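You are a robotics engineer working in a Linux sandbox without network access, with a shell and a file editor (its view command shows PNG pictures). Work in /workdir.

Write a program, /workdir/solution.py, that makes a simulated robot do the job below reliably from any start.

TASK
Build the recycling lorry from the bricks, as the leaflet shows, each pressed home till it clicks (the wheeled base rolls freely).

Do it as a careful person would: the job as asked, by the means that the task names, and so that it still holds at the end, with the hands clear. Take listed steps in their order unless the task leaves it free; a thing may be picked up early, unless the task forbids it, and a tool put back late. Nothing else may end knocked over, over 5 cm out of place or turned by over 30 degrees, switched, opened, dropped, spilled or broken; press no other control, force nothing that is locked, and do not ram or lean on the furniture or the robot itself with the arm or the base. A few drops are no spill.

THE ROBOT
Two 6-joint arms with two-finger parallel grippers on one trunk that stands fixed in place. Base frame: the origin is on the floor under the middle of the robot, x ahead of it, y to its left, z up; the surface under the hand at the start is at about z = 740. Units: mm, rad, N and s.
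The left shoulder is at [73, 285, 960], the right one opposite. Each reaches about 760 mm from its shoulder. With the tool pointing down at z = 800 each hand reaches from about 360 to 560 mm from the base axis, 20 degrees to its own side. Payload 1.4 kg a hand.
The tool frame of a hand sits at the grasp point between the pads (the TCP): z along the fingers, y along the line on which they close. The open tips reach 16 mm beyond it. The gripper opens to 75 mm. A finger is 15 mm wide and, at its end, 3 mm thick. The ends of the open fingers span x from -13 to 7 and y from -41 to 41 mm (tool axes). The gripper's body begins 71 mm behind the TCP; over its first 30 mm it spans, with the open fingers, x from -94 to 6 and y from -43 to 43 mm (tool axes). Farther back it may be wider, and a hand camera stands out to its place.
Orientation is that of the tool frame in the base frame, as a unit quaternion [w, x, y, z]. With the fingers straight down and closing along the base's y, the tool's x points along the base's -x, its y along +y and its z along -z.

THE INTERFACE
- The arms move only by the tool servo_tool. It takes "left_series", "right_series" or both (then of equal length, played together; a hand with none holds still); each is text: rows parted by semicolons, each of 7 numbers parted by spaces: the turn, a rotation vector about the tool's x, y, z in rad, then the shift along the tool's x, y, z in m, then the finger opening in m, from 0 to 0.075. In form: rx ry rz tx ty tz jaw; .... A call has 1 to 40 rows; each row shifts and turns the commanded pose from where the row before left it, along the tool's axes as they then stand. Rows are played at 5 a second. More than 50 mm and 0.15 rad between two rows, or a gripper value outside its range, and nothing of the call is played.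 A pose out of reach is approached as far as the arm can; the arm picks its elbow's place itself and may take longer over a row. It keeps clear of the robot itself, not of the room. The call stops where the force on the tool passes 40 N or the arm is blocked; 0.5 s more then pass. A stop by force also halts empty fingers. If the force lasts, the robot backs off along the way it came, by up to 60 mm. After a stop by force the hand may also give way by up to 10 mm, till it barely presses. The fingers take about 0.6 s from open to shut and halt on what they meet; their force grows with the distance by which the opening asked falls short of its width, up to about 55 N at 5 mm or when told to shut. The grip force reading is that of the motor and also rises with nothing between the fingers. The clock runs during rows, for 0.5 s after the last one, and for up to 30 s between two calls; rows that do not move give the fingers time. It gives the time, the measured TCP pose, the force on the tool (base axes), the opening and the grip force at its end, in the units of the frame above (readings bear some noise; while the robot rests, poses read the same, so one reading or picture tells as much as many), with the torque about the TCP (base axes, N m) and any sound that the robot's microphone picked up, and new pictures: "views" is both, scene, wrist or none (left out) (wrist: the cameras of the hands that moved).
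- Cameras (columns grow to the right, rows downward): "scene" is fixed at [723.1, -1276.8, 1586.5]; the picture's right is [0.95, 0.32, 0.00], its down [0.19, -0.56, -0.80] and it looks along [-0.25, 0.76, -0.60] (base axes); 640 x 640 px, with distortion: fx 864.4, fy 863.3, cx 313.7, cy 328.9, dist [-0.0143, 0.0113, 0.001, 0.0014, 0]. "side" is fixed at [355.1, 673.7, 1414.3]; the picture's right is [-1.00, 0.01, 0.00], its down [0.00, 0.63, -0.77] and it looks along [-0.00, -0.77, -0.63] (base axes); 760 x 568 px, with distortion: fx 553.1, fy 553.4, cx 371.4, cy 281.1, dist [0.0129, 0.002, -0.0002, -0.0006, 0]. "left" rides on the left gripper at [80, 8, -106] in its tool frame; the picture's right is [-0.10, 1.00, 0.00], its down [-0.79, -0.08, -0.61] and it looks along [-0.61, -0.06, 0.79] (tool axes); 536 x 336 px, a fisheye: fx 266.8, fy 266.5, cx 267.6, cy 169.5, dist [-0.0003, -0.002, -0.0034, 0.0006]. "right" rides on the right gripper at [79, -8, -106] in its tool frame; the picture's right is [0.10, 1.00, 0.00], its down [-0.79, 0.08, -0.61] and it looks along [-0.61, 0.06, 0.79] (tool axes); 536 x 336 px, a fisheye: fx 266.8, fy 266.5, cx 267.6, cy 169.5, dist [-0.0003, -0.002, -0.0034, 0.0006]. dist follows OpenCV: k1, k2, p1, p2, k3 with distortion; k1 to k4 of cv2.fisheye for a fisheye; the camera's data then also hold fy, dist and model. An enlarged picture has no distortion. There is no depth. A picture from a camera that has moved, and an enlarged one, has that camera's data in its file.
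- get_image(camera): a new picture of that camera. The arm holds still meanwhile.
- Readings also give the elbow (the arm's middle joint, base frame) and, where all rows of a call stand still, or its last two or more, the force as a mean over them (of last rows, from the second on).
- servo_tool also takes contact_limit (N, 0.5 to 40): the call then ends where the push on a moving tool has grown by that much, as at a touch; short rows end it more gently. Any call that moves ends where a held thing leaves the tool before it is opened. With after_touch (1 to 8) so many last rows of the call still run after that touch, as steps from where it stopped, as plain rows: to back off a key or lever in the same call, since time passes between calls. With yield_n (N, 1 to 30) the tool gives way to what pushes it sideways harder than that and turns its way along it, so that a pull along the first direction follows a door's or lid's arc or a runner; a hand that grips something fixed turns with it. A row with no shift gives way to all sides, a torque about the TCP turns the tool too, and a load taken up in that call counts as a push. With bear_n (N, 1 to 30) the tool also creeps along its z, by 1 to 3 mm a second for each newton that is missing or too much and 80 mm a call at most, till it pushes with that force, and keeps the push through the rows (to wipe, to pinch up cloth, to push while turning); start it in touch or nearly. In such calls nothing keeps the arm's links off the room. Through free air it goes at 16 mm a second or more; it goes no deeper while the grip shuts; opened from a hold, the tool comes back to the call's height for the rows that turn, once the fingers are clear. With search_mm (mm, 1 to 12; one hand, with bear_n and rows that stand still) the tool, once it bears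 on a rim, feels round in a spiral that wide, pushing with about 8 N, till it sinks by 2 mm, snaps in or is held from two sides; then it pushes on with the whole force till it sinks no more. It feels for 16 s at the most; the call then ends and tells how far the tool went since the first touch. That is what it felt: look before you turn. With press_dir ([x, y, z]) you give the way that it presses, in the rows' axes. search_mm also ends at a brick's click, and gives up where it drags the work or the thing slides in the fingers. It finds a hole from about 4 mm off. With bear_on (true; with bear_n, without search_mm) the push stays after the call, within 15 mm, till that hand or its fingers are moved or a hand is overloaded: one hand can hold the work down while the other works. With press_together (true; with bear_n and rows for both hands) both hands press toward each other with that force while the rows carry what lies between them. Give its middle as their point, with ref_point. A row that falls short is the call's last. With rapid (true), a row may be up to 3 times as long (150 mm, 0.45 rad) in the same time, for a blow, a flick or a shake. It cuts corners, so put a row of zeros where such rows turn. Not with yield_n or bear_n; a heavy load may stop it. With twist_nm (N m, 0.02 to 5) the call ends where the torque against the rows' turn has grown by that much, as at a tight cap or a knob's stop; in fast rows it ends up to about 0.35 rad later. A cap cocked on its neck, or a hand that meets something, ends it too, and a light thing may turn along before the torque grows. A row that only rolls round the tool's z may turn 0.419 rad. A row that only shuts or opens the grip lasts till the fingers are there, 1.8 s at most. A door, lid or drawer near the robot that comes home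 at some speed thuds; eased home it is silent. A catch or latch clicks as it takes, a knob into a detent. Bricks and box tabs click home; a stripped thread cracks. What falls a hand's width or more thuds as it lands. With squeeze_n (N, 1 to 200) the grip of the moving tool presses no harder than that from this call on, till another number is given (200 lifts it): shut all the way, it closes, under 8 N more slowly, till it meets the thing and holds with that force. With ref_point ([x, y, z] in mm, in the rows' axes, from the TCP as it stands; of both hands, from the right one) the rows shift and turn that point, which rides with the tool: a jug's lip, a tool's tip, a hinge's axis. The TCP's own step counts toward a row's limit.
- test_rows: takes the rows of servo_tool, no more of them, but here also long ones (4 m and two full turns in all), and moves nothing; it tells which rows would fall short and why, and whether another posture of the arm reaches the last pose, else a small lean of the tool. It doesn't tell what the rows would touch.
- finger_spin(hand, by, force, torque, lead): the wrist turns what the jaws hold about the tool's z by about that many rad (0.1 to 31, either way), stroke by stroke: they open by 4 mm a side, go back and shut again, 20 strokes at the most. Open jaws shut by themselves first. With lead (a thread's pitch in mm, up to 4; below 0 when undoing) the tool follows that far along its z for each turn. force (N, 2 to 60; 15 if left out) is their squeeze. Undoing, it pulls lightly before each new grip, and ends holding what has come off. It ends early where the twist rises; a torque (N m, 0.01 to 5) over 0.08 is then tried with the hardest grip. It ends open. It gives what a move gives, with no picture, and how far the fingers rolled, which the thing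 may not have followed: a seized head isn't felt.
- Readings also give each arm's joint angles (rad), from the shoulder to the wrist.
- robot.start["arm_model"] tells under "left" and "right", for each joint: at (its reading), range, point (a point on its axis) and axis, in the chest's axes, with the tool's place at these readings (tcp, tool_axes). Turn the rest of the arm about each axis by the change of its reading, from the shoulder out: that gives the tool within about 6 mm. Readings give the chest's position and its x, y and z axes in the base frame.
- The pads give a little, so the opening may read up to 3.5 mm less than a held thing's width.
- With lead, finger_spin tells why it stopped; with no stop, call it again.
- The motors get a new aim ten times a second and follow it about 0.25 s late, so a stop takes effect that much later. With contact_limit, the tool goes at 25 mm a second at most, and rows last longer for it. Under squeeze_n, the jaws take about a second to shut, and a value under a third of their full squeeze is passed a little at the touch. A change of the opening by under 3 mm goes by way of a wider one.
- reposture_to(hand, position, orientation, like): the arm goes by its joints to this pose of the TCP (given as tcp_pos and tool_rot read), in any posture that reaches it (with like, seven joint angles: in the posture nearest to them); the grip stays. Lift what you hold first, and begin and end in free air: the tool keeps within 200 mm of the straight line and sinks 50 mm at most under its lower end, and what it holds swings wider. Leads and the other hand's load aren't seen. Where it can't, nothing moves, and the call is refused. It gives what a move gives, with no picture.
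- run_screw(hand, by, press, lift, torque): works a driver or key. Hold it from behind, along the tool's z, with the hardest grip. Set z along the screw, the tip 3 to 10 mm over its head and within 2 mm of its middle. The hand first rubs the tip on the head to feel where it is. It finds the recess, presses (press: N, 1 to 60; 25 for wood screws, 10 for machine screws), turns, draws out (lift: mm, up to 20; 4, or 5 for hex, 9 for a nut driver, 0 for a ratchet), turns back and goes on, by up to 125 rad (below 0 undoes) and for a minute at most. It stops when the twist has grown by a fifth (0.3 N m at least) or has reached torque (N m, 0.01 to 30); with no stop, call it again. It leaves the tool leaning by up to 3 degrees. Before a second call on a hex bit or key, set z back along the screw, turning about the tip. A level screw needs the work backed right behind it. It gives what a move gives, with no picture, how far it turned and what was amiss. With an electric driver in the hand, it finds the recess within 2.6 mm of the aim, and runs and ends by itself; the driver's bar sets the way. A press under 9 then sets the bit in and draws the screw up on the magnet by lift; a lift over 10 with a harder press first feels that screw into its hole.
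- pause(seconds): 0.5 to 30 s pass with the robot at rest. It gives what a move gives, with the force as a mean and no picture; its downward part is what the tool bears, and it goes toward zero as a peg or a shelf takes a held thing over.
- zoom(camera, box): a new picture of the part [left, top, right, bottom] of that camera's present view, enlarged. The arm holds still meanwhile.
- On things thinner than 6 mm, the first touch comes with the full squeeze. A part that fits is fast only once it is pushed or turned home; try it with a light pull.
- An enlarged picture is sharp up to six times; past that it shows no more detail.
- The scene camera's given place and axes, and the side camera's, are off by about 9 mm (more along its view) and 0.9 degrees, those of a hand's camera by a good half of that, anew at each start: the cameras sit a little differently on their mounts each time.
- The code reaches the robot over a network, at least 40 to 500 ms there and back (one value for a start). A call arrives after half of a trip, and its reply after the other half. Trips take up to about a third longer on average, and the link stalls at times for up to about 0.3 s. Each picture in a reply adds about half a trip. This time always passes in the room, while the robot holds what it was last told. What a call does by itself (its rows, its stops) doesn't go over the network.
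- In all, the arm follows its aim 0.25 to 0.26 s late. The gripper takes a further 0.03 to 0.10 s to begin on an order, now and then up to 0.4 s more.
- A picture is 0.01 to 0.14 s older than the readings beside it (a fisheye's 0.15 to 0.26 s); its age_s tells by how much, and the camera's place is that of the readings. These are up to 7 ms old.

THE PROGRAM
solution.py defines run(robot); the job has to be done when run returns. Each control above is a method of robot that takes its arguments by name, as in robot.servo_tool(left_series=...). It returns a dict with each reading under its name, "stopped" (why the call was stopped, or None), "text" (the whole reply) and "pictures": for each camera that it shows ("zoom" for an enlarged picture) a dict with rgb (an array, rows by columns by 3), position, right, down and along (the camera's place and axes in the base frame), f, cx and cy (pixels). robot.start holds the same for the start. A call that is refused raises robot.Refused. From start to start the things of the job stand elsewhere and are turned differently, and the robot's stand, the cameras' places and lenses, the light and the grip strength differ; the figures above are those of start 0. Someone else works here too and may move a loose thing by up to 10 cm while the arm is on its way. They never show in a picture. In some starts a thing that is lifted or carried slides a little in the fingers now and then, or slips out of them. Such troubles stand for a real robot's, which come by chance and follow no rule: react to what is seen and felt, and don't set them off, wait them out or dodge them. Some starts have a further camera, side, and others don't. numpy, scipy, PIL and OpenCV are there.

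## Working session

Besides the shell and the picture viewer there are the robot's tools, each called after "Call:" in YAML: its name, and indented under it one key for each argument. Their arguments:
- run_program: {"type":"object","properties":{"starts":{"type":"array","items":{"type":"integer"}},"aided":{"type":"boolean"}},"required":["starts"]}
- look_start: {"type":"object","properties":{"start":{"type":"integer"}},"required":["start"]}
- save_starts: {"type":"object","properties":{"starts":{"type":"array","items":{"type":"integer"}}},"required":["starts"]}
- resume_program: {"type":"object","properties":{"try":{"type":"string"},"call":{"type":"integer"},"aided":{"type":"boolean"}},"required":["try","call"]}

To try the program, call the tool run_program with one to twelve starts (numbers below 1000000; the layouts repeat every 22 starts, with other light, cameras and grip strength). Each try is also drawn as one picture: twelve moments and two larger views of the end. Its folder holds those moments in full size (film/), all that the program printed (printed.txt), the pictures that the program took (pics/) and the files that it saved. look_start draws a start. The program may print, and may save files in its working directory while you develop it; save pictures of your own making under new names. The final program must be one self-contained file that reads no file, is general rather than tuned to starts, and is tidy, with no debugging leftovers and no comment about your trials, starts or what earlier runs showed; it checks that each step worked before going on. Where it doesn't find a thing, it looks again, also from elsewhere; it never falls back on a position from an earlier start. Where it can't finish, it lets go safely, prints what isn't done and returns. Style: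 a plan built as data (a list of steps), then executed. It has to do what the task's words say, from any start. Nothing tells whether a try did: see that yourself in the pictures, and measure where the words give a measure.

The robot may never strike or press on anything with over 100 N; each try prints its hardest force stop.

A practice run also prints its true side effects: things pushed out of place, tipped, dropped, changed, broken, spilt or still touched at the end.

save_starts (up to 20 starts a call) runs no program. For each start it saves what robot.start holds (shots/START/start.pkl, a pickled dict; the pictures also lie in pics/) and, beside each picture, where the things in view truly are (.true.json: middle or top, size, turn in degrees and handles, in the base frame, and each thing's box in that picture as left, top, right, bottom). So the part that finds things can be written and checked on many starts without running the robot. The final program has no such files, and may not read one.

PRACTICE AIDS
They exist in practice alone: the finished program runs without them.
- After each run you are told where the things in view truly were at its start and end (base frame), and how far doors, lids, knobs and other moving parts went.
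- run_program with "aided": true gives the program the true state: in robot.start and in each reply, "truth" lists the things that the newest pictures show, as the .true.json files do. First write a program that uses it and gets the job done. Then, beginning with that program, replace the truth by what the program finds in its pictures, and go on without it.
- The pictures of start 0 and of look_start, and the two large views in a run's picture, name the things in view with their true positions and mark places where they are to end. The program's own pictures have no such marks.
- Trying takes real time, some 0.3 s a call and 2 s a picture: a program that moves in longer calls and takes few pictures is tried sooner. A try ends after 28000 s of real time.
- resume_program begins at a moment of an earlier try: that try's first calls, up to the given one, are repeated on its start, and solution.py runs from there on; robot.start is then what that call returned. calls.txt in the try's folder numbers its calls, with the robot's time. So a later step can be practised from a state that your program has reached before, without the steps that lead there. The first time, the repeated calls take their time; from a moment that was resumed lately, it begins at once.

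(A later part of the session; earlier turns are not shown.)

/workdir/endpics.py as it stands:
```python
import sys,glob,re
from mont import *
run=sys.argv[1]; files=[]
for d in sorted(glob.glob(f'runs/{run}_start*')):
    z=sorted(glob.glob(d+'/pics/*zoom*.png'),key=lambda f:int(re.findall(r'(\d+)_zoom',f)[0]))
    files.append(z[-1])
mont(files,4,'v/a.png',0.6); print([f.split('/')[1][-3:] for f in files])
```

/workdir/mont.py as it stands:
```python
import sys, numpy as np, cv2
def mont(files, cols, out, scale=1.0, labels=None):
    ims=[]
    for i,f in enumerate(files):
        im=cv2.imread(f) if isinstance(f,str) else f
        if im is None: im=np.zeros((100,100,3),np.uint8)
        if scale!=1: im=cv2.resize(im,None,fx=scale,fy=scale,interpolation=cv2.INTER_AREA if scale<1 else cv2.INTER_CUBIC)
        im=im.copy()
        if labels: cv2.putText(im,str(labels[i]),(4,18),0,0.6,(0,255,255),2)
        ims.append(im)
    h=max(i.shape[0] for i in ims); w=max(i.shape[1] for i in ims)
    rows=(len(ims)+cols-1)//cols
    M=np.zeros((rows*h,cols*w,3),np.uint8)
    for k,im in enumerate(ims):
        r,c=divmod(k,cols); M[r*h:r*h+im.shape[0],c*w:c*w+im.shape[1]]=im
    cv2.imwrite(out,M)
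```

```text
Done: fit grey tile
Done: fit grey tile
Done: fit grey tile
Done: fit grey tile
Done: fit white plate
Done: fit orange bar
Done: inspect
The lorry is built.

start 192: the program ran to its end; ended at 2193 s after 1019 calls; force stops 1, the hardest at 40 N; side effects: none; picture: runs/034_start192/film.png
truly, at the start (base frame, mm): dark grey wheeled base middle [530.0, -207.0, 767.0], turned 87.0 degrees; blue two-by-three brick middle [303.0, -195.0, 760.0], turned -136.0 degrees; yellow two-by-three brick middle [487.0, -462.0, 761.0], turned -171.0 degrees; red two-by-three brick middle [289.0, -390.0, 760.0], turned -85.0 degrees; green two-by-three brick middle [521.0, 148.0, 761.0], turned 128.0 degrees; black two-by-three brick middle [548.0, 37.0, 761.0], turned 38.0 degrees; white two-by-three brick middle [280.0, 281.0, 752.0], turned -180.0 degrees; blue two-by-three brick middle [558.0, -27.0, 761.0], turned -90.0 degrees; yellow two-by-three brick middle [345.0, 205.0, 761.0], turned -41.0 degrees; red two-by-three brick middle [301.0, 10.0, 760.0], turned 51.0 degrees; green two-by-three brick middle [379.0, -77.0, 761.0], turned -76.0 degrees; orange two-by-three sloped brick middle [361.0, -487.0, 761.0], turned 2.0 degrees; light blue two-by-three brick middle [392.0, 57.0, 761.0], turned -136.0 degrees; grey two-by-three building tile middle [498.0, -605.0, 743.0], turned -137.0 degrees; grey two-by-three building tile middle [438.0, -219.0, 752.0], turned 35.0 degrees; grey two-by-three building tile middle [478.0, -345.0, 752.0], turned 108.0 degrees
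truly, at the end (base frame, mm): dark grey wheeled base middle [425.0, -298.0, 767.0], turned 89.0 degrees; blue two-by-three brick middle [424.0, -346.0, 793.0], turned -1.0 degrees; yellow two-by-three brick middle [425.0, -314.0, 793.0], turned -1.0 degrees; red two-by-three brick middle [425.0, -282.0, 793.0], turned -1.0 degrees; green two-by-three brick middle [426.0, -250.0, 812.0], turned 179.0 degrees; black two-by-three brick middle [424.0, -378.0, 793.0], turned 179.0 degrees; white two-by-three brick middle [427.0, -218.0, 793.0], turned 179.0 degrees; blue two-by-three brick middle [424.0, -346.0, 812.0], turned -1.0 degrees; yellow two-by-three brick middle [425.0, -314.0, 812.0], turned -1.0 degrees; red two-by-three brick middle [425.0, -282.0, 812.0], turned -1.0 degrees; green two-by-three brick middle [426.0, -250.0, 793.0], turned -1.0 degrees; orange two-by-three sloped brick middle [424.0, -378.0, 812.0], turned -91.0 degrees; light blue two-by-three brick middle [427.0, -218.0, 812.0], turned 179.0 degrees; grey two-by-three building tile middle [425.0, -314.0, 823.0], turned -1.0 degrees; grey two-by-three building tile middle [424.0, -346.0, 823.0], turned 179.0 degrees; grey two-by-three building tile middle [426.0, -250.0, 823.0], turned 179.0 degrees
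Done: survey
Done: berth_base
Done: fit green brick
Done: fit red brick
Done: fit yellow brick
Done: fit blue brick
Setback: the white brick is not where it was.
Done: fit white brick
Done: fit black brick
Done: fit green brick
Done: fit red brick
Done: fit yellow brick
Done: fit blue brick
Done: fit light blue brick
Done: fit orange slope
Done: fit grey tile
Setback: the grey tile is not in the hand as it should be.
Done: fit grey tile
Setback: the fingers did not close on the part.
Setback: the grey tile has slid too far in the fingers.
Setback: the grey tile has slid too far in the fingers.
Setback: the fingers did not close on the part.
Done: fit grey tile
Done: fit grey tile
Done: fit white plate
Done: fit orange bar
Done: inspect
The lorry is built.

start 194: the program ran to its end; ended at 2942 s after 1168 calls; force stops 1, the hardest at 40 N; side effects: none; picture: runs/034_start194/film.png
truly, at the start (base frame, mm): dark grey wheeled base middle [585.0, -240.0, 767.0], turned -110.0 degrees; blue two-by-three brick middle [384.0, 346.0, 752.0], turned -19.0 degrees; yellow two-by-three brick middle [547.0, -71.0, 761.0], turned 32.0 degrees; red two-by-three brick middle [386.0, -165.0, 761.0], turned -2.0 degrees; green two-by-three brick middle [372.0, 52.0, 761.0], turned -125.0 degrees; black two-by-three brick middle [441.0, 12.0, 761.0], turned -81.0 degrees; white two-by-three brick middle [476.0, -86.0, 761.0], turned 99.0 degrees; blue two-by-three brick middle [607.0, 57.0, 761.0], turned -35.0 degrees; yellow two-by-three brick middle [350.0, 126.0, 760.0], turned -37.0 degrees; red two-by-three brick middle [370.0, -86.0, 761.0], turned -7.0 degrees; green two-by-three brick middle [509.0, 260.0, 761.0], turned -135.0 degrees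; orange two-by-three sloped brick middle [346.0, -572.0, 752.0], turned -155.0 degrees; light blue two-by-three brick middle [580.0, 225.0, 761.0], turned -47.0 degrees; grey two-by-three building tile middle [507.0, -389.0, 752.0], turned -76.0 degrees; grey two-by-three building tile middle [452.0, -329.0, 752.0], turned 173.0 degrees; grey two-by-three building tile middle [323.0, -202.0, 748.0], turned 105.0 degrees
truly, at the end (base frame, mm): dark grey wheeled base middle [499.0, 55.0, 767.0], turned 92.0 degrees; blue two-by-three brick middle [497.0, 102.0, 812.0], turned -177.0 degrees; yellow two-by-three brick middle [499.0, 71.0, 793.0], turned -178.0 degrees; red two-by-three brick middle [500.0, 39.0, 793.0], turned -178.0 degrees; green two-by-three brick middle [501.0, 7.0, 793.0], turned 2.0 degrees; black two-by-three brick middle [496.0, 134.0, 793.0], turned -178.0 degrees; white two-by-three brick middle [509.0, -234.0, 765.0], turned -174.0 degrees; blue two-by-three brick middle [497.0, 102.0, 793.0], turned -178.0 degrees; yellow two-by-three brick middle [499.0, 70.0, 812.0], turned -178.0 degrees; red two-by-three brick middle [500.0, 39.0, 812.0], turned -177.0 degrees; green two-by-three brick middle [501.0, 7.0, 812.0], turned 3.0 degrees; orange two-by-three sloped brick middle [496.0, 134.0, 812.0], turned 93.0 degrees; light blue two-by-three brick middle [511.0, -253.0, 765.0], turned -174.0 degrees; grey two-by-three building tile middle [500.0, 39.0, 823.0], turned -177.0 degrees; grey two-by-three building tile middle [501.0, 7.0, 823.0], turned -177.0 degrees; grey two-by-three building tile middle [499.0, 70.0, 823.0], turned 2.0 degrees
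Done: survey
Done: berth_base
Done: fit green brick
Done: fit red brick
Done: fit yellow brick
Done: fit blue brick
Done: fit white brick
Done: fit black brick
Done: fit green brick
Done: fit red brick
Done: fit yellow brick
Done: fit blue brick
Done: fit light blue brick
Done: fit orange slope
Done: fit grey tile
Done: fit grey tile
Done: fit grey tile
Done: fit grey tile
Done: fit white plate
A thud was heard.
Setback: the dark grey base is not where it was.
Setback: the lorry is nowhere to be seen.
Setback: the lorry is nowhere to be seen.
Setback: the lorry is nowhere to be seen.
Setback: the lorry is nowhere to be seen.
Setback: the lorry is nowhere to be seen.
Setback: the lorry is nowhere to be seen.
Setback: the lorry is nowhere to be seen.
Setback: the lorry is nowhere to be seen.
Setback: the lorry is nowhere to be seen.
Setback: the lorry is nowhere to be seen.
Setback: the lorry is nowhere to be seen.
Setback: the lorry is nowhere to be seen.
Setback: the lorry is nowhere to be seen.
Setback: the lorry is nowhere to be seen.
Setback: the lorry is nowhere to be seen.
Stopped: the lorry is nowhere to be seen.
Not done: fit orange bar, inspect

start 197: the program ran to its end; ended at 2104 s after 942 calls; force stops 3, the hardest at 40 N; side effects: none; picture: runs/034_start197/film.png
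truly, at the start (base frame, mm): dark grey wheeled base middle [487.0, -296.0, 767.0], turned -106.0 degrees; blue two-by-three brick middle [457.0, 79.0, 761.0], turned 21.0 degrees; yellow two-by-three brick middle [407.0, -528.0, 761.0], turned -109.0 degrees; red two-by-three brick middle [257.0, -505.0, 760.0], turned 46.0 degrees; green two-by-three brick middle [370.0, 184.0, 761.0], turned -94.0 degrees; black two-by-three brick middle [420.0, -137.0, 761.0], turned -165.0 degrees; white two-by-three brick middle [522.0, 3.0, 761.0], turned 29.0 degrees; blue two-by-three brick middle [298.0, -173.0, 761.0], turned -15.0 degrees; yellow two-by-three brick middle [317.0, 299.0, 752.0], turned 133.0 degrees; red two-by-three brick middle [201.0, -211.0, 752.0], turned -89.0 degrees; green two-by-three brick middle [491.0, 171.0, 761.0], turned -161.0 degrees; orange two-by-three sloped brick middle [236.0, -359.0, 760.0], turned -160.0 degrees; light blue two-by-three brick middle [224.0, 121.0, 758.0], turned -164.0 degrees; grey two-by-three building tile middle [276.0, -588.0, 752.0], turned 153.0 degrees; grey two-by-three building tile middle [340.0, -601.0, 751.0], turned -92.0 degrees; grey two-by-three building tile middle [485.0, -475.0, 752.0], turned -74.0 degrees
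truly, at the end (base frame, mm): dark grey wheeled base middle [449.0, -361.0, 767.0], turned -98.0 degrees; blue two-by-three brick middle [442.0, -409.0, 812.0], turned -8.0 degrees; yellow two-by-three brick middle [446.0, -377.0, 793.0], turned -8.0 degrees; red two-by-three brick middle [451.0, -345.0, 793.0], turned 172.0 degrees; green two-by-three brick middle [455.0, -314.0, 812.0], turned 172.0 degrees; black two-by-three brick middle [437.0, -440.0, 793.0], turned 172.0 degrees; white two-by-three brick middle [460.0, -282.0, 793.0], turned -8.0 degrees; blue two-by-three brick middle [442.0, -409.0, 793.0], turned -8.0 degrees; yellow two-by-three brick middle [446.0, -377.0, 812.0], turned -8.0 degrees; red two-by-three brick middle [451.0, -345.0, 812.0], turned 172.0 degrees; green two-by-three brick middle [455.0, -314.0, 793.0], turned 172.0 degrees; orange two-by-three sloped brick middle [437.0, -440.0, 812.0], turned -98.0 degrees; light blue two-by-three brick middle [460.0, -282.0, 812.0], turned 172.0 degrees; grey two-by-three building tile middle [442.0, -409.0, 823.0], turned -8.0 degrees; grey two-by-three building tile middle [446.0, -377.0, 823.0], turned -8.0 degrees; grey two-by-three building tile middle [455.0, -314.0, 823.0], turned -8.0 degrees
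Done: survey
Done: berth_base
Done: fit green brick
Done: fit red brick
Done: fit yellow brick
Done: fit blue brick
Setback: the white brick does not find its studs.
Done: fit white brick
Done: fit black brick
Done: fit green brick
Done: fit red brick
Done: fit yellow brick
Done: fit blue brick
Done: fit light blue brick
Done: fit orange slope
Done: fit grey tile
Done: fit grey tile
Done: fit grey tile
Done: fit grey tile
Done: fit white plate
Done: fit orange bar
Done: inspect
The lorry is built.

start 202: the program ran to its end; ended at 1838 s after 886 calls; force stops 1, the hardest at 40 N; side effects: none; picture: runs/034_start202/film.png
truly, at the start (base frame, mm): dark grey wheeled base middle [441.0, -200.0, 767.0], turned 94.0 degrees; blue two-by-three brick middle [249.0, -247.0, 760.0], turned -162.0 degrees; yellow two-by-three brick middle [428.0, -378.0, 761.0], turned 50.0 degrees; red two-by-three brick middle [288.0, -157.0, 761.0], turned 117.0 degrees; green two-by-three brick middle [498.0, 223.0, 761.0], turned -126.0 degrees; black two-by-three brick middle [493.0, 303.0, 752.0], turned -178.0 degrees; white two-by-three brick middle [284.0, 292.0, 752.0], turned 126.0 degrees; blue two-by-three brick middle [474.0, 23.0, 761.0], turned 118.0 degrees; yellow two-by-three brick middle [332.0, 121.0, 761.0], turned 32.0 degrees; red two-by-three brick middle [220.0, 86.0, 756.0], turned -90.0 degrees; green two-by-three brick middle [518.0, -41.0, 761.0], turned -173.0 degrees; orange two-by-three sloped brick middle [216.0, -64.0, 756.0], turned 77.0 degrees; light blue two-by-three brick middle [305.0, -1.0, 761.0], turned -161.0 degrees; grey two-by-three building tile middle [254.0, -465.0, 752.0], turned 44.0 degrees; grey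 two-by-three building tile middle [216.0, -574.0, 743.0], turned 39.0 degrees; grey two-by-three building tile middle [295.0, -591.0, 743.0], turned 28.0 degrees
truly, at the end (base frame, mm): dark grey wheeled base middle [440.0, -202.0, 767.0], turned 94.0 degrees; blue two-by-three brick middle [444.0, -250.0, 793.0], turned 5.0 degrees; yellow two-by-three brick middle [441.0, -218.0, 793.0], turned -176.0 degrees; red two-by-three brick middle [439.0, -186.0, 793.0], turned -176.0 degrees; green two-by-three brick middle [437.0, -155.0, 812.0], turned -176.0 degrees; black two-by-three brick middle [446.0, -282.0, 793.0], turned -176.0 degrees; white two-by-three brick middle [434.0, -123.0, 793.0], turned -176.0 degrees; blue two-by-three brick middle [444.0, -250.0, 812.0], turned -175.0 degrees; yellow two-by-three brick middle [441.0, -218.0, 812.0], turned 4.0 degrees; red two-by-three brick middle [439.0, -186.0, 812.0], turned 4.0 degrees; green two-by-three brick middle [437.0, -155.0, 793.0], turned -176.0 degrees; orange two-by-three sloped brick middle [446.0, -282.0, 812.0], turned -85.0 degrees; light blue two-by-three brick middle [434.0, -123.0, 812.0], turned -176.0 degrees; grey two-by-three building tile middle [437.0, -155.0, 823.0], turned -176.0 degrees; grey two-by-three building tile middle [441.0, -218.0, 823.0], turned -176.0 degrees; grey two-by-three building tile middle [439.0, -186.0, 823.0], turned -176.0 degrees
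Done: survey
Done: berth_base
Done: fit green brick
Done: fit red brick
Done: fit yellow brick
Done: fit blue brick
Done: fit white brick
Done: fit black brick
Done: fit green brick
Done: fit red brick
Done: fit yellow brick
Done: fit blue brick
Done: fit light blue brick
Done: fit orange slope
Setback: the grey tile is not where it was.
Done: fit grey tile
Done: fit grey tile
Setback: the grey tile has slid too far in the fingers.
Done: fit grey tile
Done: fit grey tile
Done: fit white plate
Done: fit orange bar
Done: inspect
The lorry is built.

start 207: the program ran to its end; ended at 1752 s after 914 calls; force stops 1, the hardest at 40 N; side effects: none; picture: runs/034_start207/film.png
truly, at the start (base frame, mm): dark grey wheeled base middle [585.0, -222.0, 767.0], turned -89.0 degrees; blue two-by-three brick middle [403.0, -19.0, 760.0], turned -43.0 degrees; yellow two-by-three brick middle [429.0, -236.0, 761.0], turned -111.0 degrees; red two-by-three brick middle [425.0, -143.0, 761.0], turned -123.0 degrees; green two-by-three brick middle [616.0, 205.0, 759.0], turned 90.0 degrees; black two-by-three brick middle [435.0, -76.0, 761.0], turned -175.0 degrees; white two-by-three brick middle [383.0, 208.0, 756.0], turned 41.0 degrees; blue two-by-three brick middle [625.0, 41.0, 761.0], turned -132.0 degrees; yellow two-by-three brick middle [504.0, -247.0, 761.0], turned -167.0 degrees; red two-by-three brick middle [526.0, 255.0, 752.0], turned -153.0 degrees; green two-by-three brick middle [477.0, 86.0, 761.0], turned -163.0 degrees; orange two-by-three sloped brick middle [563.0, -455.0, 761.0], turned -79.0 degrees; light blue two-by-three brick middle [378.0, 54.0, 758.0], turned -119.0 degrees; grey two-by-three building tile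 middle [380.0, -446.0, 750.0], turned -55.0 degrees; grey two-by-three building tile middle [566.0, -534.0, 752.0], turned -139.0 degrees; grey two-by-three building tile middle [369.0, -521.0, 748.0], turned -23.0 degrees
truly, at the end (base frame, mm): dark grey wheeled base middle [474.0, -246.0, 767.0], turned -90.0 degrees; blue two-by-three brick middle [473.0, -294.0, 793.0], turned 0.0 degrees; yellow two-by-three brick middle [473.0, -262.0, 793.0], turned 0.0 degrees; red two-by-three brick middle [474.0, -230.0, 793.0], turned 180.0 degrees; green two-by-three brick middle [474.0, -198.0, 812.0], turned 180.0 degrees; black two-by-three brick middle [473.0, -326.0, 793.0], turned 180.0 degrees; white two-by-three brick middle [474.0, -166.0, 793.0], turned 0.0 degrees; blue two-by-three brick middle [473.0, -294.0, 812.0], turned 0.0 degrees; yellow two-by-three brick middle [473.0, -262.0, 812.0], turned 180.0 degrees; red two-by-three brick middle [474.0, -230.0, 812.0], turned 180.0 degrees; green two-by-three brick middle [474.0, -198.0, 793.0], turned 180.0 degrees; orange two-by-three sloped brick middle [473.0, -326.0, 812.0], turned -90.0 degrees; light blue two-by-three brick middle [474.0, -166.0, 812.0], turned 180.0 degrees; grey two-by-three building tile middle [474.0, -198.0, 823.0], turned 0.0 degrees; grey two-by-three building tile middle [473.0, -294.0, 823.0], turned 0.0 degrees; grey two-by-three building tile middle [473.0, -262.0, 823.0], turned 180.0 degrees
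Done: survey
Done: berth_base
Done: fit green brick
Done: fit red brick
Done: fit yellow brick
Done: fit blue brick
Done: fit white brick
Done: fit black brick
Done: fit green brick
Done: fit red brick
Done: fit yellow brick
Done: fit blue brick
Done: fit light blue brick
Done: fit orange slope
Done: fit grey tile
Setback: the grip has to be planned anew.
Setback: the fingers did not get down beside the part.
Setback: the grip has to be planned anew.
Setback: no way was found to take the grey tile.
Done: fit grey tile
Done: fit grey tile
Done: fit grey tile
Done: fit white plate
Done: fit orange bar
Done: inspect
The lorry is built.
```

```bash
cd /workdir && python3 endpics.py 034 && ls runs/034_start194 runs/034_start194/film && cat runs/034_start194/printed.txt | head -60
```

```text
['176', '178', '186', '188', '189', '190', '191', '192', '194', '197', '202', '207']
runs/034_start194:
calls.txt
film
film.png
pics
printed.txt
solution.py

runs/034_start194/film:
00_0s.png
01_67s.png
02_142s.png
03_283s.png
04_559s.png
05_773s.png
06_962s.png
07_1336s.png
08_1827s.png
09_2248s.png
10_2627s.png
11_2942s.png
Done: survey
Done: berth_base
Done: fit green brick
Done: fit red brick
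Done: fit yellow brick
Done: fit blue brick
Done: fit white brick
Done: fit black brick
Done: fit green brick
Done: fit red brick
Done: fit yellow brick
Done: fit blue brick
Done: fit light blue brick
Done: fit orange slope
Done: fit grey tile
Done: fit grey tile
Done: fit grey tile
Done: fit grey tile
Done: fit white plate
A thud was heard.
Setback: the dark grey base is not where it was.
Setback: the lorry is nowhere to be seen.
Setback: the lorry is nowhere to be seen.
Setback: the lorry is nowhere to be seen.
Setback: the lorry is nowhere to be seen.
Setback: the lorry is nowhere to be seen.
Setback: the lorry is nowhere to be seen.
Setback: the lorry is nowhere to be seen.
Setback: the lorry is nowhere to be seen.
Setback: the lorry is nowhere to be seen.
Setback: the lorry is nowhere to be seen.
Setback: the lorry is nowhere to be seen.
Setback: the lorry is nowhere to be seen.
Setback: the lorry is nowhere to be seen.
Setback: the lorry is nowhere to be seen.
Setback: the lorry is nowhere to be seen.
Stopped: the lorry is nowhere to be seen.
Not done: fit orange bar, inspect
```

View /workdir/v/a.png

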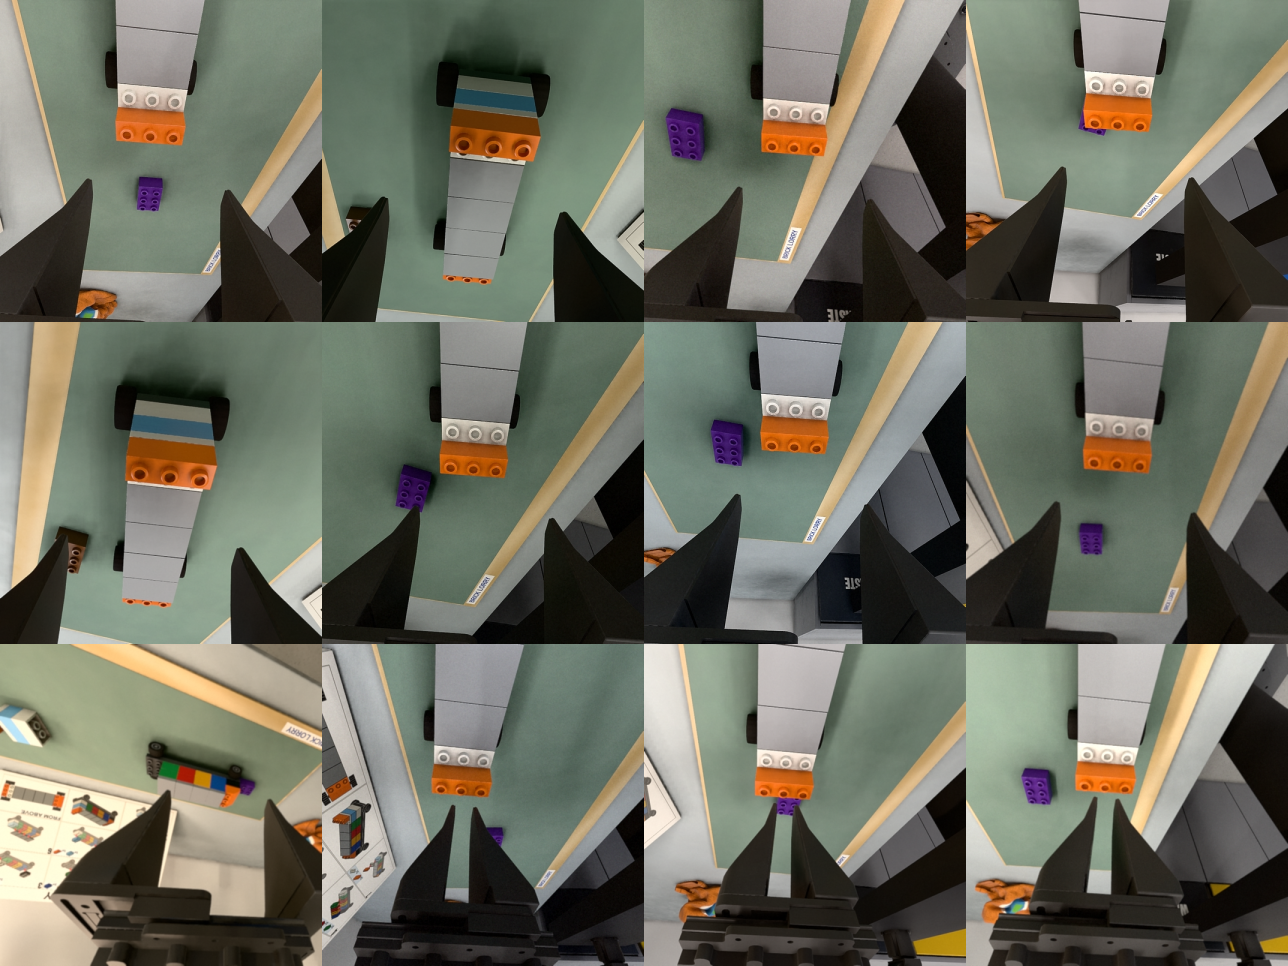

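View /workdir/runs/034_start194/film.png

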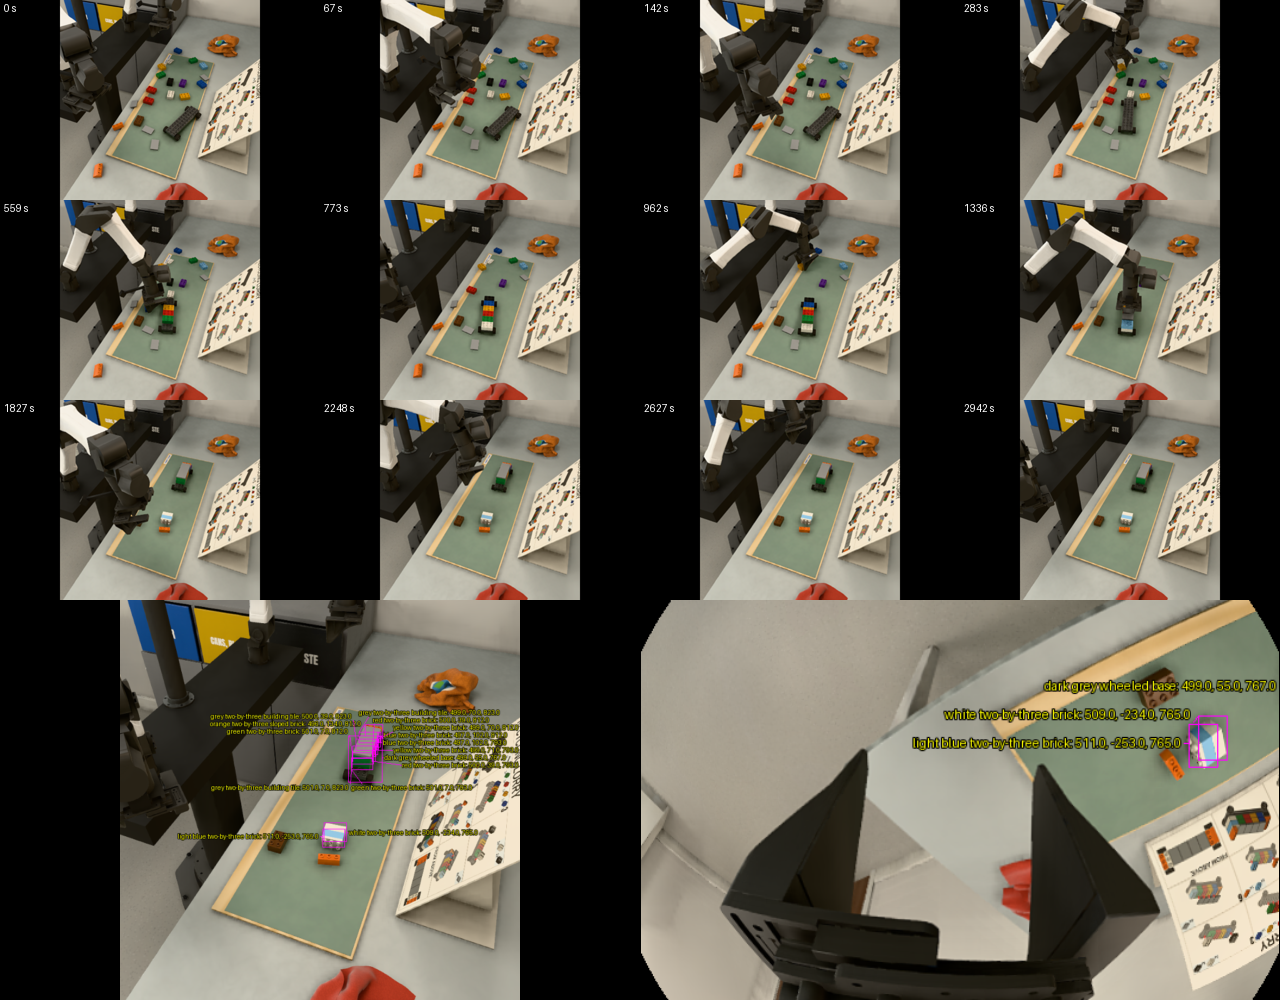

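```bash
cd /workdir && wc -l runs/034_start194/calls.txt && grep -n -i "thud" runs/034_start194/calls.txt | head; ls runs/034_start194/pics | wc -l; tail -5 runs/034_start194/calls.txt | cut -c1-300
```

```text
1168 runs/034_start194/calls.txt
1238
1164 2929.7 s zoom
1165 2934.3 s servo_tool
1166 2935.4 s servo_tool
1167 2936.4 s servo_tool
1168 2941.3 s servo_tool
```

```bash
cd /workdir && awk '$2>1500 && $2<1760' runs/034_start194/calls.txt | tr '\n' ';' ; echo; ls runs/034_start194/pics | grep png | awk 'NR>300 && NR<420' | tr '\n' ' '
```

```text
679 1500.9 s servo_tool;680 1501.3 s zoom;681 1502.0 s test_rows;682 1505.5 s servo_tool;683 1510.2 s servo_tool;684 1511.5 s servo_tool;685 1513.8 s servo_tool;686 1517.1 s servo_tool;687 1517.5 s test_rows;688 1522.0 s servo_tool;689 1522.4 s zoom;690 1528.8 s servo_tool;691 1529.1 s zoom;692 1531.2 s servo_tool;693 1533.5 s servo_tool;694 1533.9 s zoom;695 1543.0 s servo_tool;696 1544.3 s servo_tool;697 1544.7 s zoom;698 1550.2 s servo_tool;699 1550.5 s zoom;700 1557.9 s servo_tool;701 1558.2 s zoom;702 1561.8 s servo_tool;703 1562.1 s zoom;704 1567.5 s servo_tool;705 1567.8 s zoom;706 1569.6 s servo_tool;707 1571.8 s servo_tool;708 1572.2 s zoom;709 1579.4 s servo_tool;710 1579.8 s zoom;711 1581.1 s zoom;712 1583.0 s servo_tool;713 1583.3 s zoom;714 1588.5 s servo_tool;715 1588.9 s zoom;716 1592.9 s servo_tool;717 1595.2 s servo_tool;718 1595.6 s zoom;719 1602.9 s servo_tool;720 1603.3 s test_rows;721 1605.7 s servo_tool;722 1606.1 s zoom;723 1612.4 s servo_tool;724 1612.8 s zoom;725 1614.9 s servo_tool;726 1617.2 s servo_tool;727 1617.5 s zoom;728 1618.3 s test_rows;729 1621.6 s servo_tool;730 1626.3 s servo_tool;731 1627.5 s servo_tool;732 1629.8 s servo_tool;733 1632.9 s servo_tool;734 1633.3 s test_rows;735 1638.0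 s servo_tool;736 1638.3 s zoom;737 1644.8 s servo_tool;738 1645.1 s zoom;739 1647.2 s servo_tool;740 1649.5 s servo_tool;741 1649.8 s zoom;742 1655.0 s servo_tool;743 1655.3 s zoom;744 1661.1 s servo_tool;745 1661.4 s zoom;746 1669.0 s servo_tool;747 1669.3 s zoom;748 1677.4 s servo_tool;749 1677.7 s zoom;750 1685.7 s servo_tool;751 1686.0 s zoom;752 1693.9 s servo_tool;753 1694.3 s zoom;754 1702.2 s servo_tool;755 1702.6 s zoom;756 1706.1 s servo_tool;757 1707.4 s servo_tool;758 1709.6 s servo_tool;759 1710.0 s zoom;760 1712.0 s test_rows;761 1717.2 s servo_tool;762 1717.5 s zoom;763 1722.7 s servo_tool;764 1723.0 s zoom;765 1727.8 s servo_tool;766 1728.1 s zoom;767 1730.2 s servo_tool;768 1732.4 s servo_tool;769 1732.8 s zoom;770 1737.8 s servo_tool;771 1738.1 s zoom;772 1743.2 s servo_tool;773 1743.6 s zoom;774 1750.8 s servo_tool;775 1751.2 s zoom;776 1754.5 s servo_tool;777 1754.8 s zoom;778 1758.4 s servo_tool;779 1758.7 s zoom;
213_zoom.png 214_zoom.png 215_zoom.png 216_zoom.png 217_zoom.png 218_zoom.png 219_zoom.png 220_zoom.png 221_zoom.png 222_zoom.png 224_zoom.png 225_zoom.png 226_zoom.png 230_zoom.png 236_zoom.png 239_zoom.png 242_zoom.png 251_zoom.png 255_zoom.png 257_zoom.png 260_zoom.png 264_zoom.png 266_zoom.png 269_zoom.png 271_zoom.png 273_zoom.png 278_zoom.png 281_zoom.png 284_zoom.png 287_zoom.png 289_zoom.png 291_zoom.png 294_zoom.png 296_zoom.png 298_zoom.png 300_zoom.png 305_zoom.png 308_zoom.png 311_zoom.png 313_zoom.png 316_zoom.png 325_zoom.png 327_zoom.png 330_zoom.png 332_zoom.png 335_zoom.png 337_zoom.png 339_zoom.png 341_zoom.png 346_zoom.png 352_zoom.png 354_zoom.png 358_zoom.png 367_zoom.png 370_zoom.png 373_zoom.png 375_zoom.png 377_zoom.png 379_zoom.png 382_zoom.png 384_zoom.png 386_zoom.png 388_zoom.png 391_zoom.png 393_zoom.png 394_zoom.png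 397_zoom.png 399_zoom.png 402_zoom.png 405_zoom.png 407_zoom.png 410_zoom.png 413_zoom.png 415_zoom.png 417_zoom.png 419_zoom.png 421_zoom.png 426_zoom.png 429_zoom.png 431_zoom.png 434_zoom.png 436_zoom.png 438_zoom.png 441_zoom.png 443_zoom.png 445_zoom.png 447_zoom.png 449_zoom.png 451_zoom.png 455_zoom.png 460_zoom.png 462_zoom.png 464_zoom.png 467_zoom.png 476_zoom.png 479_zoom.png 481_zoom.png 483_zoom.png 485_zoom.png 488_zoom.png 490_zoom.png 492_zoom.png 494_zoom.png 497_zoom.png 501_zoom.png 504_zoom.png 506_zoom.png 509_zoom.png 511_zoom.png 513_zoom.png 516_zoom.png 518_zoom.png 520_zoom.png 522_zoom.png 524_zoom.png 528_zoom.png 531_zoom.png 533_zoom.png 536_zoom.png 
```

```bash
cd /workdir && cat src/l_seat.py
```

```text
# ------------------------------------------------------------------ pressing a part home

RESTING = 4.55  # how far above its seat a part stands while it rests on the studs
STRAIN = 0.168  # rad by which a joint may be strained in pressing
PRESSES = ((35, 0), (35, 11), (35, 15))  # force (N) and rocking (mm) of each try
BAR_PRESSES = ((14, 0), (18, 0), (22, 8), (26, 10), (30, 12))  # beyond the axle more would tip the lorry

PUSHES, BAR_PUSHES = (23, 29, 35), (13, 17, 21)  # forces (N) for the bare fingertips


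def bearable(arm, angles, force, spot):
    """As much of a downward force as the joints can give."""
    return min(force, STRAIN / abs(arm.pushing(angles, -Z, spot) - angles).max())


def pressing(arm, lorry, part, seat, force, rocking):
    """Joint aims that press a gripped part down once and ease off; rocking moves the push about."""
    narrow = part.shape == 'bar'
    spot = apply(lorry, seat[:3, 3] - 4 * X * narrow)
    onward = np.sign(lorry[:3, 0] @ (spot - arm.camera[:3, 3]))
    force = bearable(arm, arm.angles, force, spot)
    pushes = [(share * force, 0, 0) for share in (0.3, 0.55, 0.85, 1)]
    for x, y in ((1, 0), (0, 1.3), (-0.8, 0), (0, -1.3), (1, 0)) * bool(rocking):
        pushes += [(force, rocking * x * (0.25 if narrow else 1), rocking * y)] * 2
    pushes += [(share * force, 0, 0) for share in (1, 1, 0.6, 0.33)] + [(5, -5, 0), (3, -5, 0)]
    return [arm.pushing(arm.angles, -Z * push, spot + lorry[:3, :2] @ [onward * (5 + x), y])
            for push, x, y in pushes]


def neighbour_side(base, seat):
    """+1 or -1 if a part stands right before or behind a seat on its level, else 0."""
    for other in base.load:
        gap = other.seat[:3, 3] - seat[:3, 3]
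        if abs(gap[0]) < 33 and gap[2] < 1 < gap[2] + SIZES[other.shape][2]:
            return np.sign(gap[0])
    return 0


class Seating:
    """Sets a held part on its studs and presses it home, watching both in one picture.

    The drift is by how much parts land off their aim; it is learned from each miss."""

    def __init__(self, world, arm, thing, held, seat, drift):
        self.world, self.arm, self.thing, self.base = world, arm, thing, world.base
        self.held, self.seat, self.drift = held, seat, drift
        self.aside = -X * neighbour_side(self.base, seat)
        self.tall = self.aside.any() and SIZES[thing.shape][2] > 10
        self.small = thing.shape not in ('brick', 'slope')  # so that its distance is hard to see
        self.lorry = self.base.frame  # as last seen; the base's own frame stays level
        self.clicks, self.stops = arm.link.clicks, 0
        self.gauges = []  # by how much the part has seemed too far away, whenever it lay on the studs
        self.engaged = False  # whether the studs may hold the part, so that it must not be lifted

    @property
    def home(self):
        """Whether it has clicked; while a part before it has not, the click may have been that one's."""
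        clicks = self.arm.link.clicks
        return clicks > len(self.base.load) or (clicks > self.clicks and self.miss[2] < 2)

    @property
    def spot(self):
        return apply(self.base.frame, self.seat[:3, 3])

    @property
    def ray(self):
        """The line of sight to the seat along the lorry's axes, for each mm of height."""
        ray = self.lorry[:3, :3].T @ (self.spot - self.arm.camera[:3, 3])
        return ray / ray[2]

    @property
    def bias(self):
        """From where the part seems to be to where it is, along the lorry's axes."""
        return self.ray * np.clip(np.median(self.gauges or [0]), -2.6, 4.0)

    @property
    def miss(self):
        """From the seat to the part, along the lorry's axes."""
        part = self.arm.tool @ self.held @ pose(axes=self.seat[:3, :3].T)
        return difference(self.lorry @ pose(self.seat[:3, 3] - self.bias), part)

    def tool_at(self, aside, height, across=0.0):
        spot = self.base.frame @ pose(self.seat[:3, 3] - self.bias + self.aside * aside + [0, across, height])
        return nudged(spot, -self.drift) @ pose(axes=self.seat[:3, :3]) @ inverse(self.held)

    def play(self, aims):
        """Moves; a stop is no matter so long as the part stays in the hand."""
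        try:
            self.arm.play(aims)
        except Trouble:
            self.stops += 1
            note('    stop', self.stops)  #DBG
            self.arm.play([self.arm.pushing(self.arm.angles, -Z * 3, self.spot)] * 3)
            if self.stops > 5 or self.arm.opening < 8:
                raise

    def compare(self, guess, spans=(6, 3.6, 1.6, 1.6 * DEG), recount=False):
        """Sees the part and the lorry anew; unless studs are recounted, within half a stud."""
        arm, thing, base = self.arm, self.thing, self.base
        part, goal = middle_of(thing.shape, arm.tool @ self.held), middle_of(thing.shape, guess @ self.seat)
        view = arm.look((part + goal) / 2 + 8 * unit((arm.camera[:3, 3] - goal) * [1, 1, 0]),
                        57 + length(part - goal) / 3)
        view.screens.append((base.body.moved(inverse(arm.camera) @ base.frame), 1.0))
        seen = find_held(view, thing, self.held)
        view.screens[-1] = (thing.body.moved(seen), 1.0)
        lorry, lorry_score = view.track(base.body, inverse(arm.camera) @ guess, spans)
        if recount:
            lorry, lorry_score = best_slot(view, base, lorry, 40)
        show(view, [(base.body, lorry)], f'cmp {lorry_score:.2f}', (thing.body, seen))  #DBG
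        keep(view, dict(shape=thing.shape, seen=seen, load=[(p.shape, p.seat, p.colour) for p in base.load], lorry=lorry, lorry_score=lorry_score, guess=inverse(arm.camera) @ guess, held=inverse(arm.eye) @ self.held, seat=self.seat, eye=arm.eye, spans=spans))  #DBG
        note('    cmp', round(lorry_score, 2), 'held', sd(difference(self.held, arm.eye @ seen)), 'lorry', sd(difference(guess @ pose(self.seat[:3, 3]), arm.camera @ lorry @ pose(self.seat[:3, 3]))))  #DBG
        self.held = arm.eye @ seen
        if lorry_score < 0.42:
            base.lost = True
            raise Trouble('the lorry is not where it was')
        self.follow(arm.camera @ lorry)

    def follow(self, lorry):
        self.lorry, level = lorry, self.base.frame
        self.base.frame = nudged(level, difference(level, lorry) * [1, 1, 0, 0, 0, 1])

    def check_hold(self):
        """The fingers must stand well up, have enough of the part and not reach below it."""
        tips = apply(inverse(self.held), hand_points(48)[:8])[:, 2].min()
        lean = -np.arcsin(self.held[0, 2])
        if not (-2.0 < tips < max(SIZES[self.thing.shape][2] - 7, 5) and -10 * DEG < lean < 36 * DEG):
            raise Trouble(f'{self.thing} has slid too far in the fingers')

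    def approach(self):
        """Brings the part to just above its seat, a little off its neighbour."""
        arm, above = self.arm, 42 if self.tall else 30
        self.check_hold()
        load = apply(self.held, CORNERS * SIZES[self.thing.shape])
        arm.play(way(self.world, arm, self.tool_at(7, above), load, [self.thing]))
        self.compare(self.base.frame, (7, 7, 3, 3 * DEG), recount=True)
        self.base.frame = self.lorry
        self.check_hold()
        for drop in (above - 13, 0, 0, 0):
            arm.play(arm.easing(self.tool_at(7, 13), drop))
            arm.trim()
            if arm.trims > 2:
                break
        self.compare(self.base.frame)
        self.base.frame = self.lorry

    def peck(self, lift, across):
        """Sets the part down lightly, so far to one side of its seat.

        Tells whether it may have found the studs, and what the miss teaches."""
        arm, aimed, fade = self.arm, self.base.frame, np.linspace(1, 0, 28)
        aims = [arm.solve(self.tool_at(3, 13))[0]] * 2 if lift else []
        path = [self.tool_at((1 + 3 * self.tall) * share ** 2, 6.2 + 3.8 * share, across) for share in fade]
        touch = arm.pushing(arm.solve(self.tool_at(0, RESTING, across))[0], -Z * 5, self.spot)
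        self.play(aims + arm.swaying(path, 1.5 * fade) + [touch] * 2)
        self.compare(aimed @ pose(-1.5 * self.aside))
        miss, rolled = self.miss, difference(aimed, self.lorry)[0]
        gauge = self.bias[2] + RESTING - miss[2]
        astray = abs(miss[1]) > 1.1 and -1.0 < gauge < (5.5 if self.small else 3.0)
        if astray:
            self.gauges.append(gauge)
        lesson = miss + np.r_[self.ray * np.clip(RESTING - self.miss[2], -1, 1) - Y * across, 0, 0, 0]
        note('  peck', sd(miss), 'level', lesson[:2], 'rolled', round(rolled, 1), 'drift', sd(self.drift), 'gauges', np.array(self.gauges[-3:]), 'F', arm.force)  #DBG
        off = min(length(miss[:2]), length(lesson[:2] + [0, across]))
        found = miss[2] < 5.6 and off < (1.5 if miss[2] < 4.0 else 1.0) or miss[2] < 2.5 and off < 4
        lesson[0] += rolled * (rolled * self.aside[0] < -1.5)
        limits = np.array([2, 2, 0, 0.02, 0.02, 0.02])
        return found and not astray, np.clip(lesson, -limits, limits)

    def drive(self):
        """Presses till the click. Tells whether the part has gone onto the studs at all."""
        arm, narrow, self.engaged = self.arm, self.thing.shape == 'bar', True
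        for force, rocking in BAR_PRESSES if narrow else PRESSES:
            lorry = inverse(arm.tool) @ self.lorry @ pose(Z * max(self.miss[2], 0) / 2)
            self.play(pressing(arm, self.base.frame, self.thing, self.seat, force, rocking))
            self.follow(arm.tool @ lorry)
            if arm.link.clicks <= len(self.base.load):
                self.compare(self.lorry, (3, 1.2, 2.4, 0))
            note('  pressed', force, rocking, self.home, sd(self.miss), 'F', arm.force)  #DBG
            miss = self.miss
            beside = self.small and abs(miss[1]) > 1.8
            if self.home or (rocking and miss[2] < 1.5 and not beside):
                break
            astray = length(miss[:2]) > 1.0 or (narrow and force > 15 and miss[2] > 3.8)
            if beside or (miss[2] > 3.2 and (rocking or astray)):
                self.engaged = False
                break
        else:
            self.engaged = abs(miss[1]) < 0.45
        return self.engaged

    def finish(self):
        """Pecks at the seat till the part has gone onto its studs.

        A small part is first set down beside its studs, where its height is known."""
        self.approach()
        high = 0
        for attempt in range(30):
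            gauging = self.small and not self.gauges and attempt < 4
            found, lesson = self.peck(attempt > 0, 2.3 * gauging)
            if self.home or (found and self.drive()):
                return
            self.check_hold()
            self.drift += 0.35 * lesson
            high = high + 1 if self.miss[2] > 7.3 else 0
            if high > 5:
                break
        raise Trouble(f'{self.thing} does not find its studs')
```

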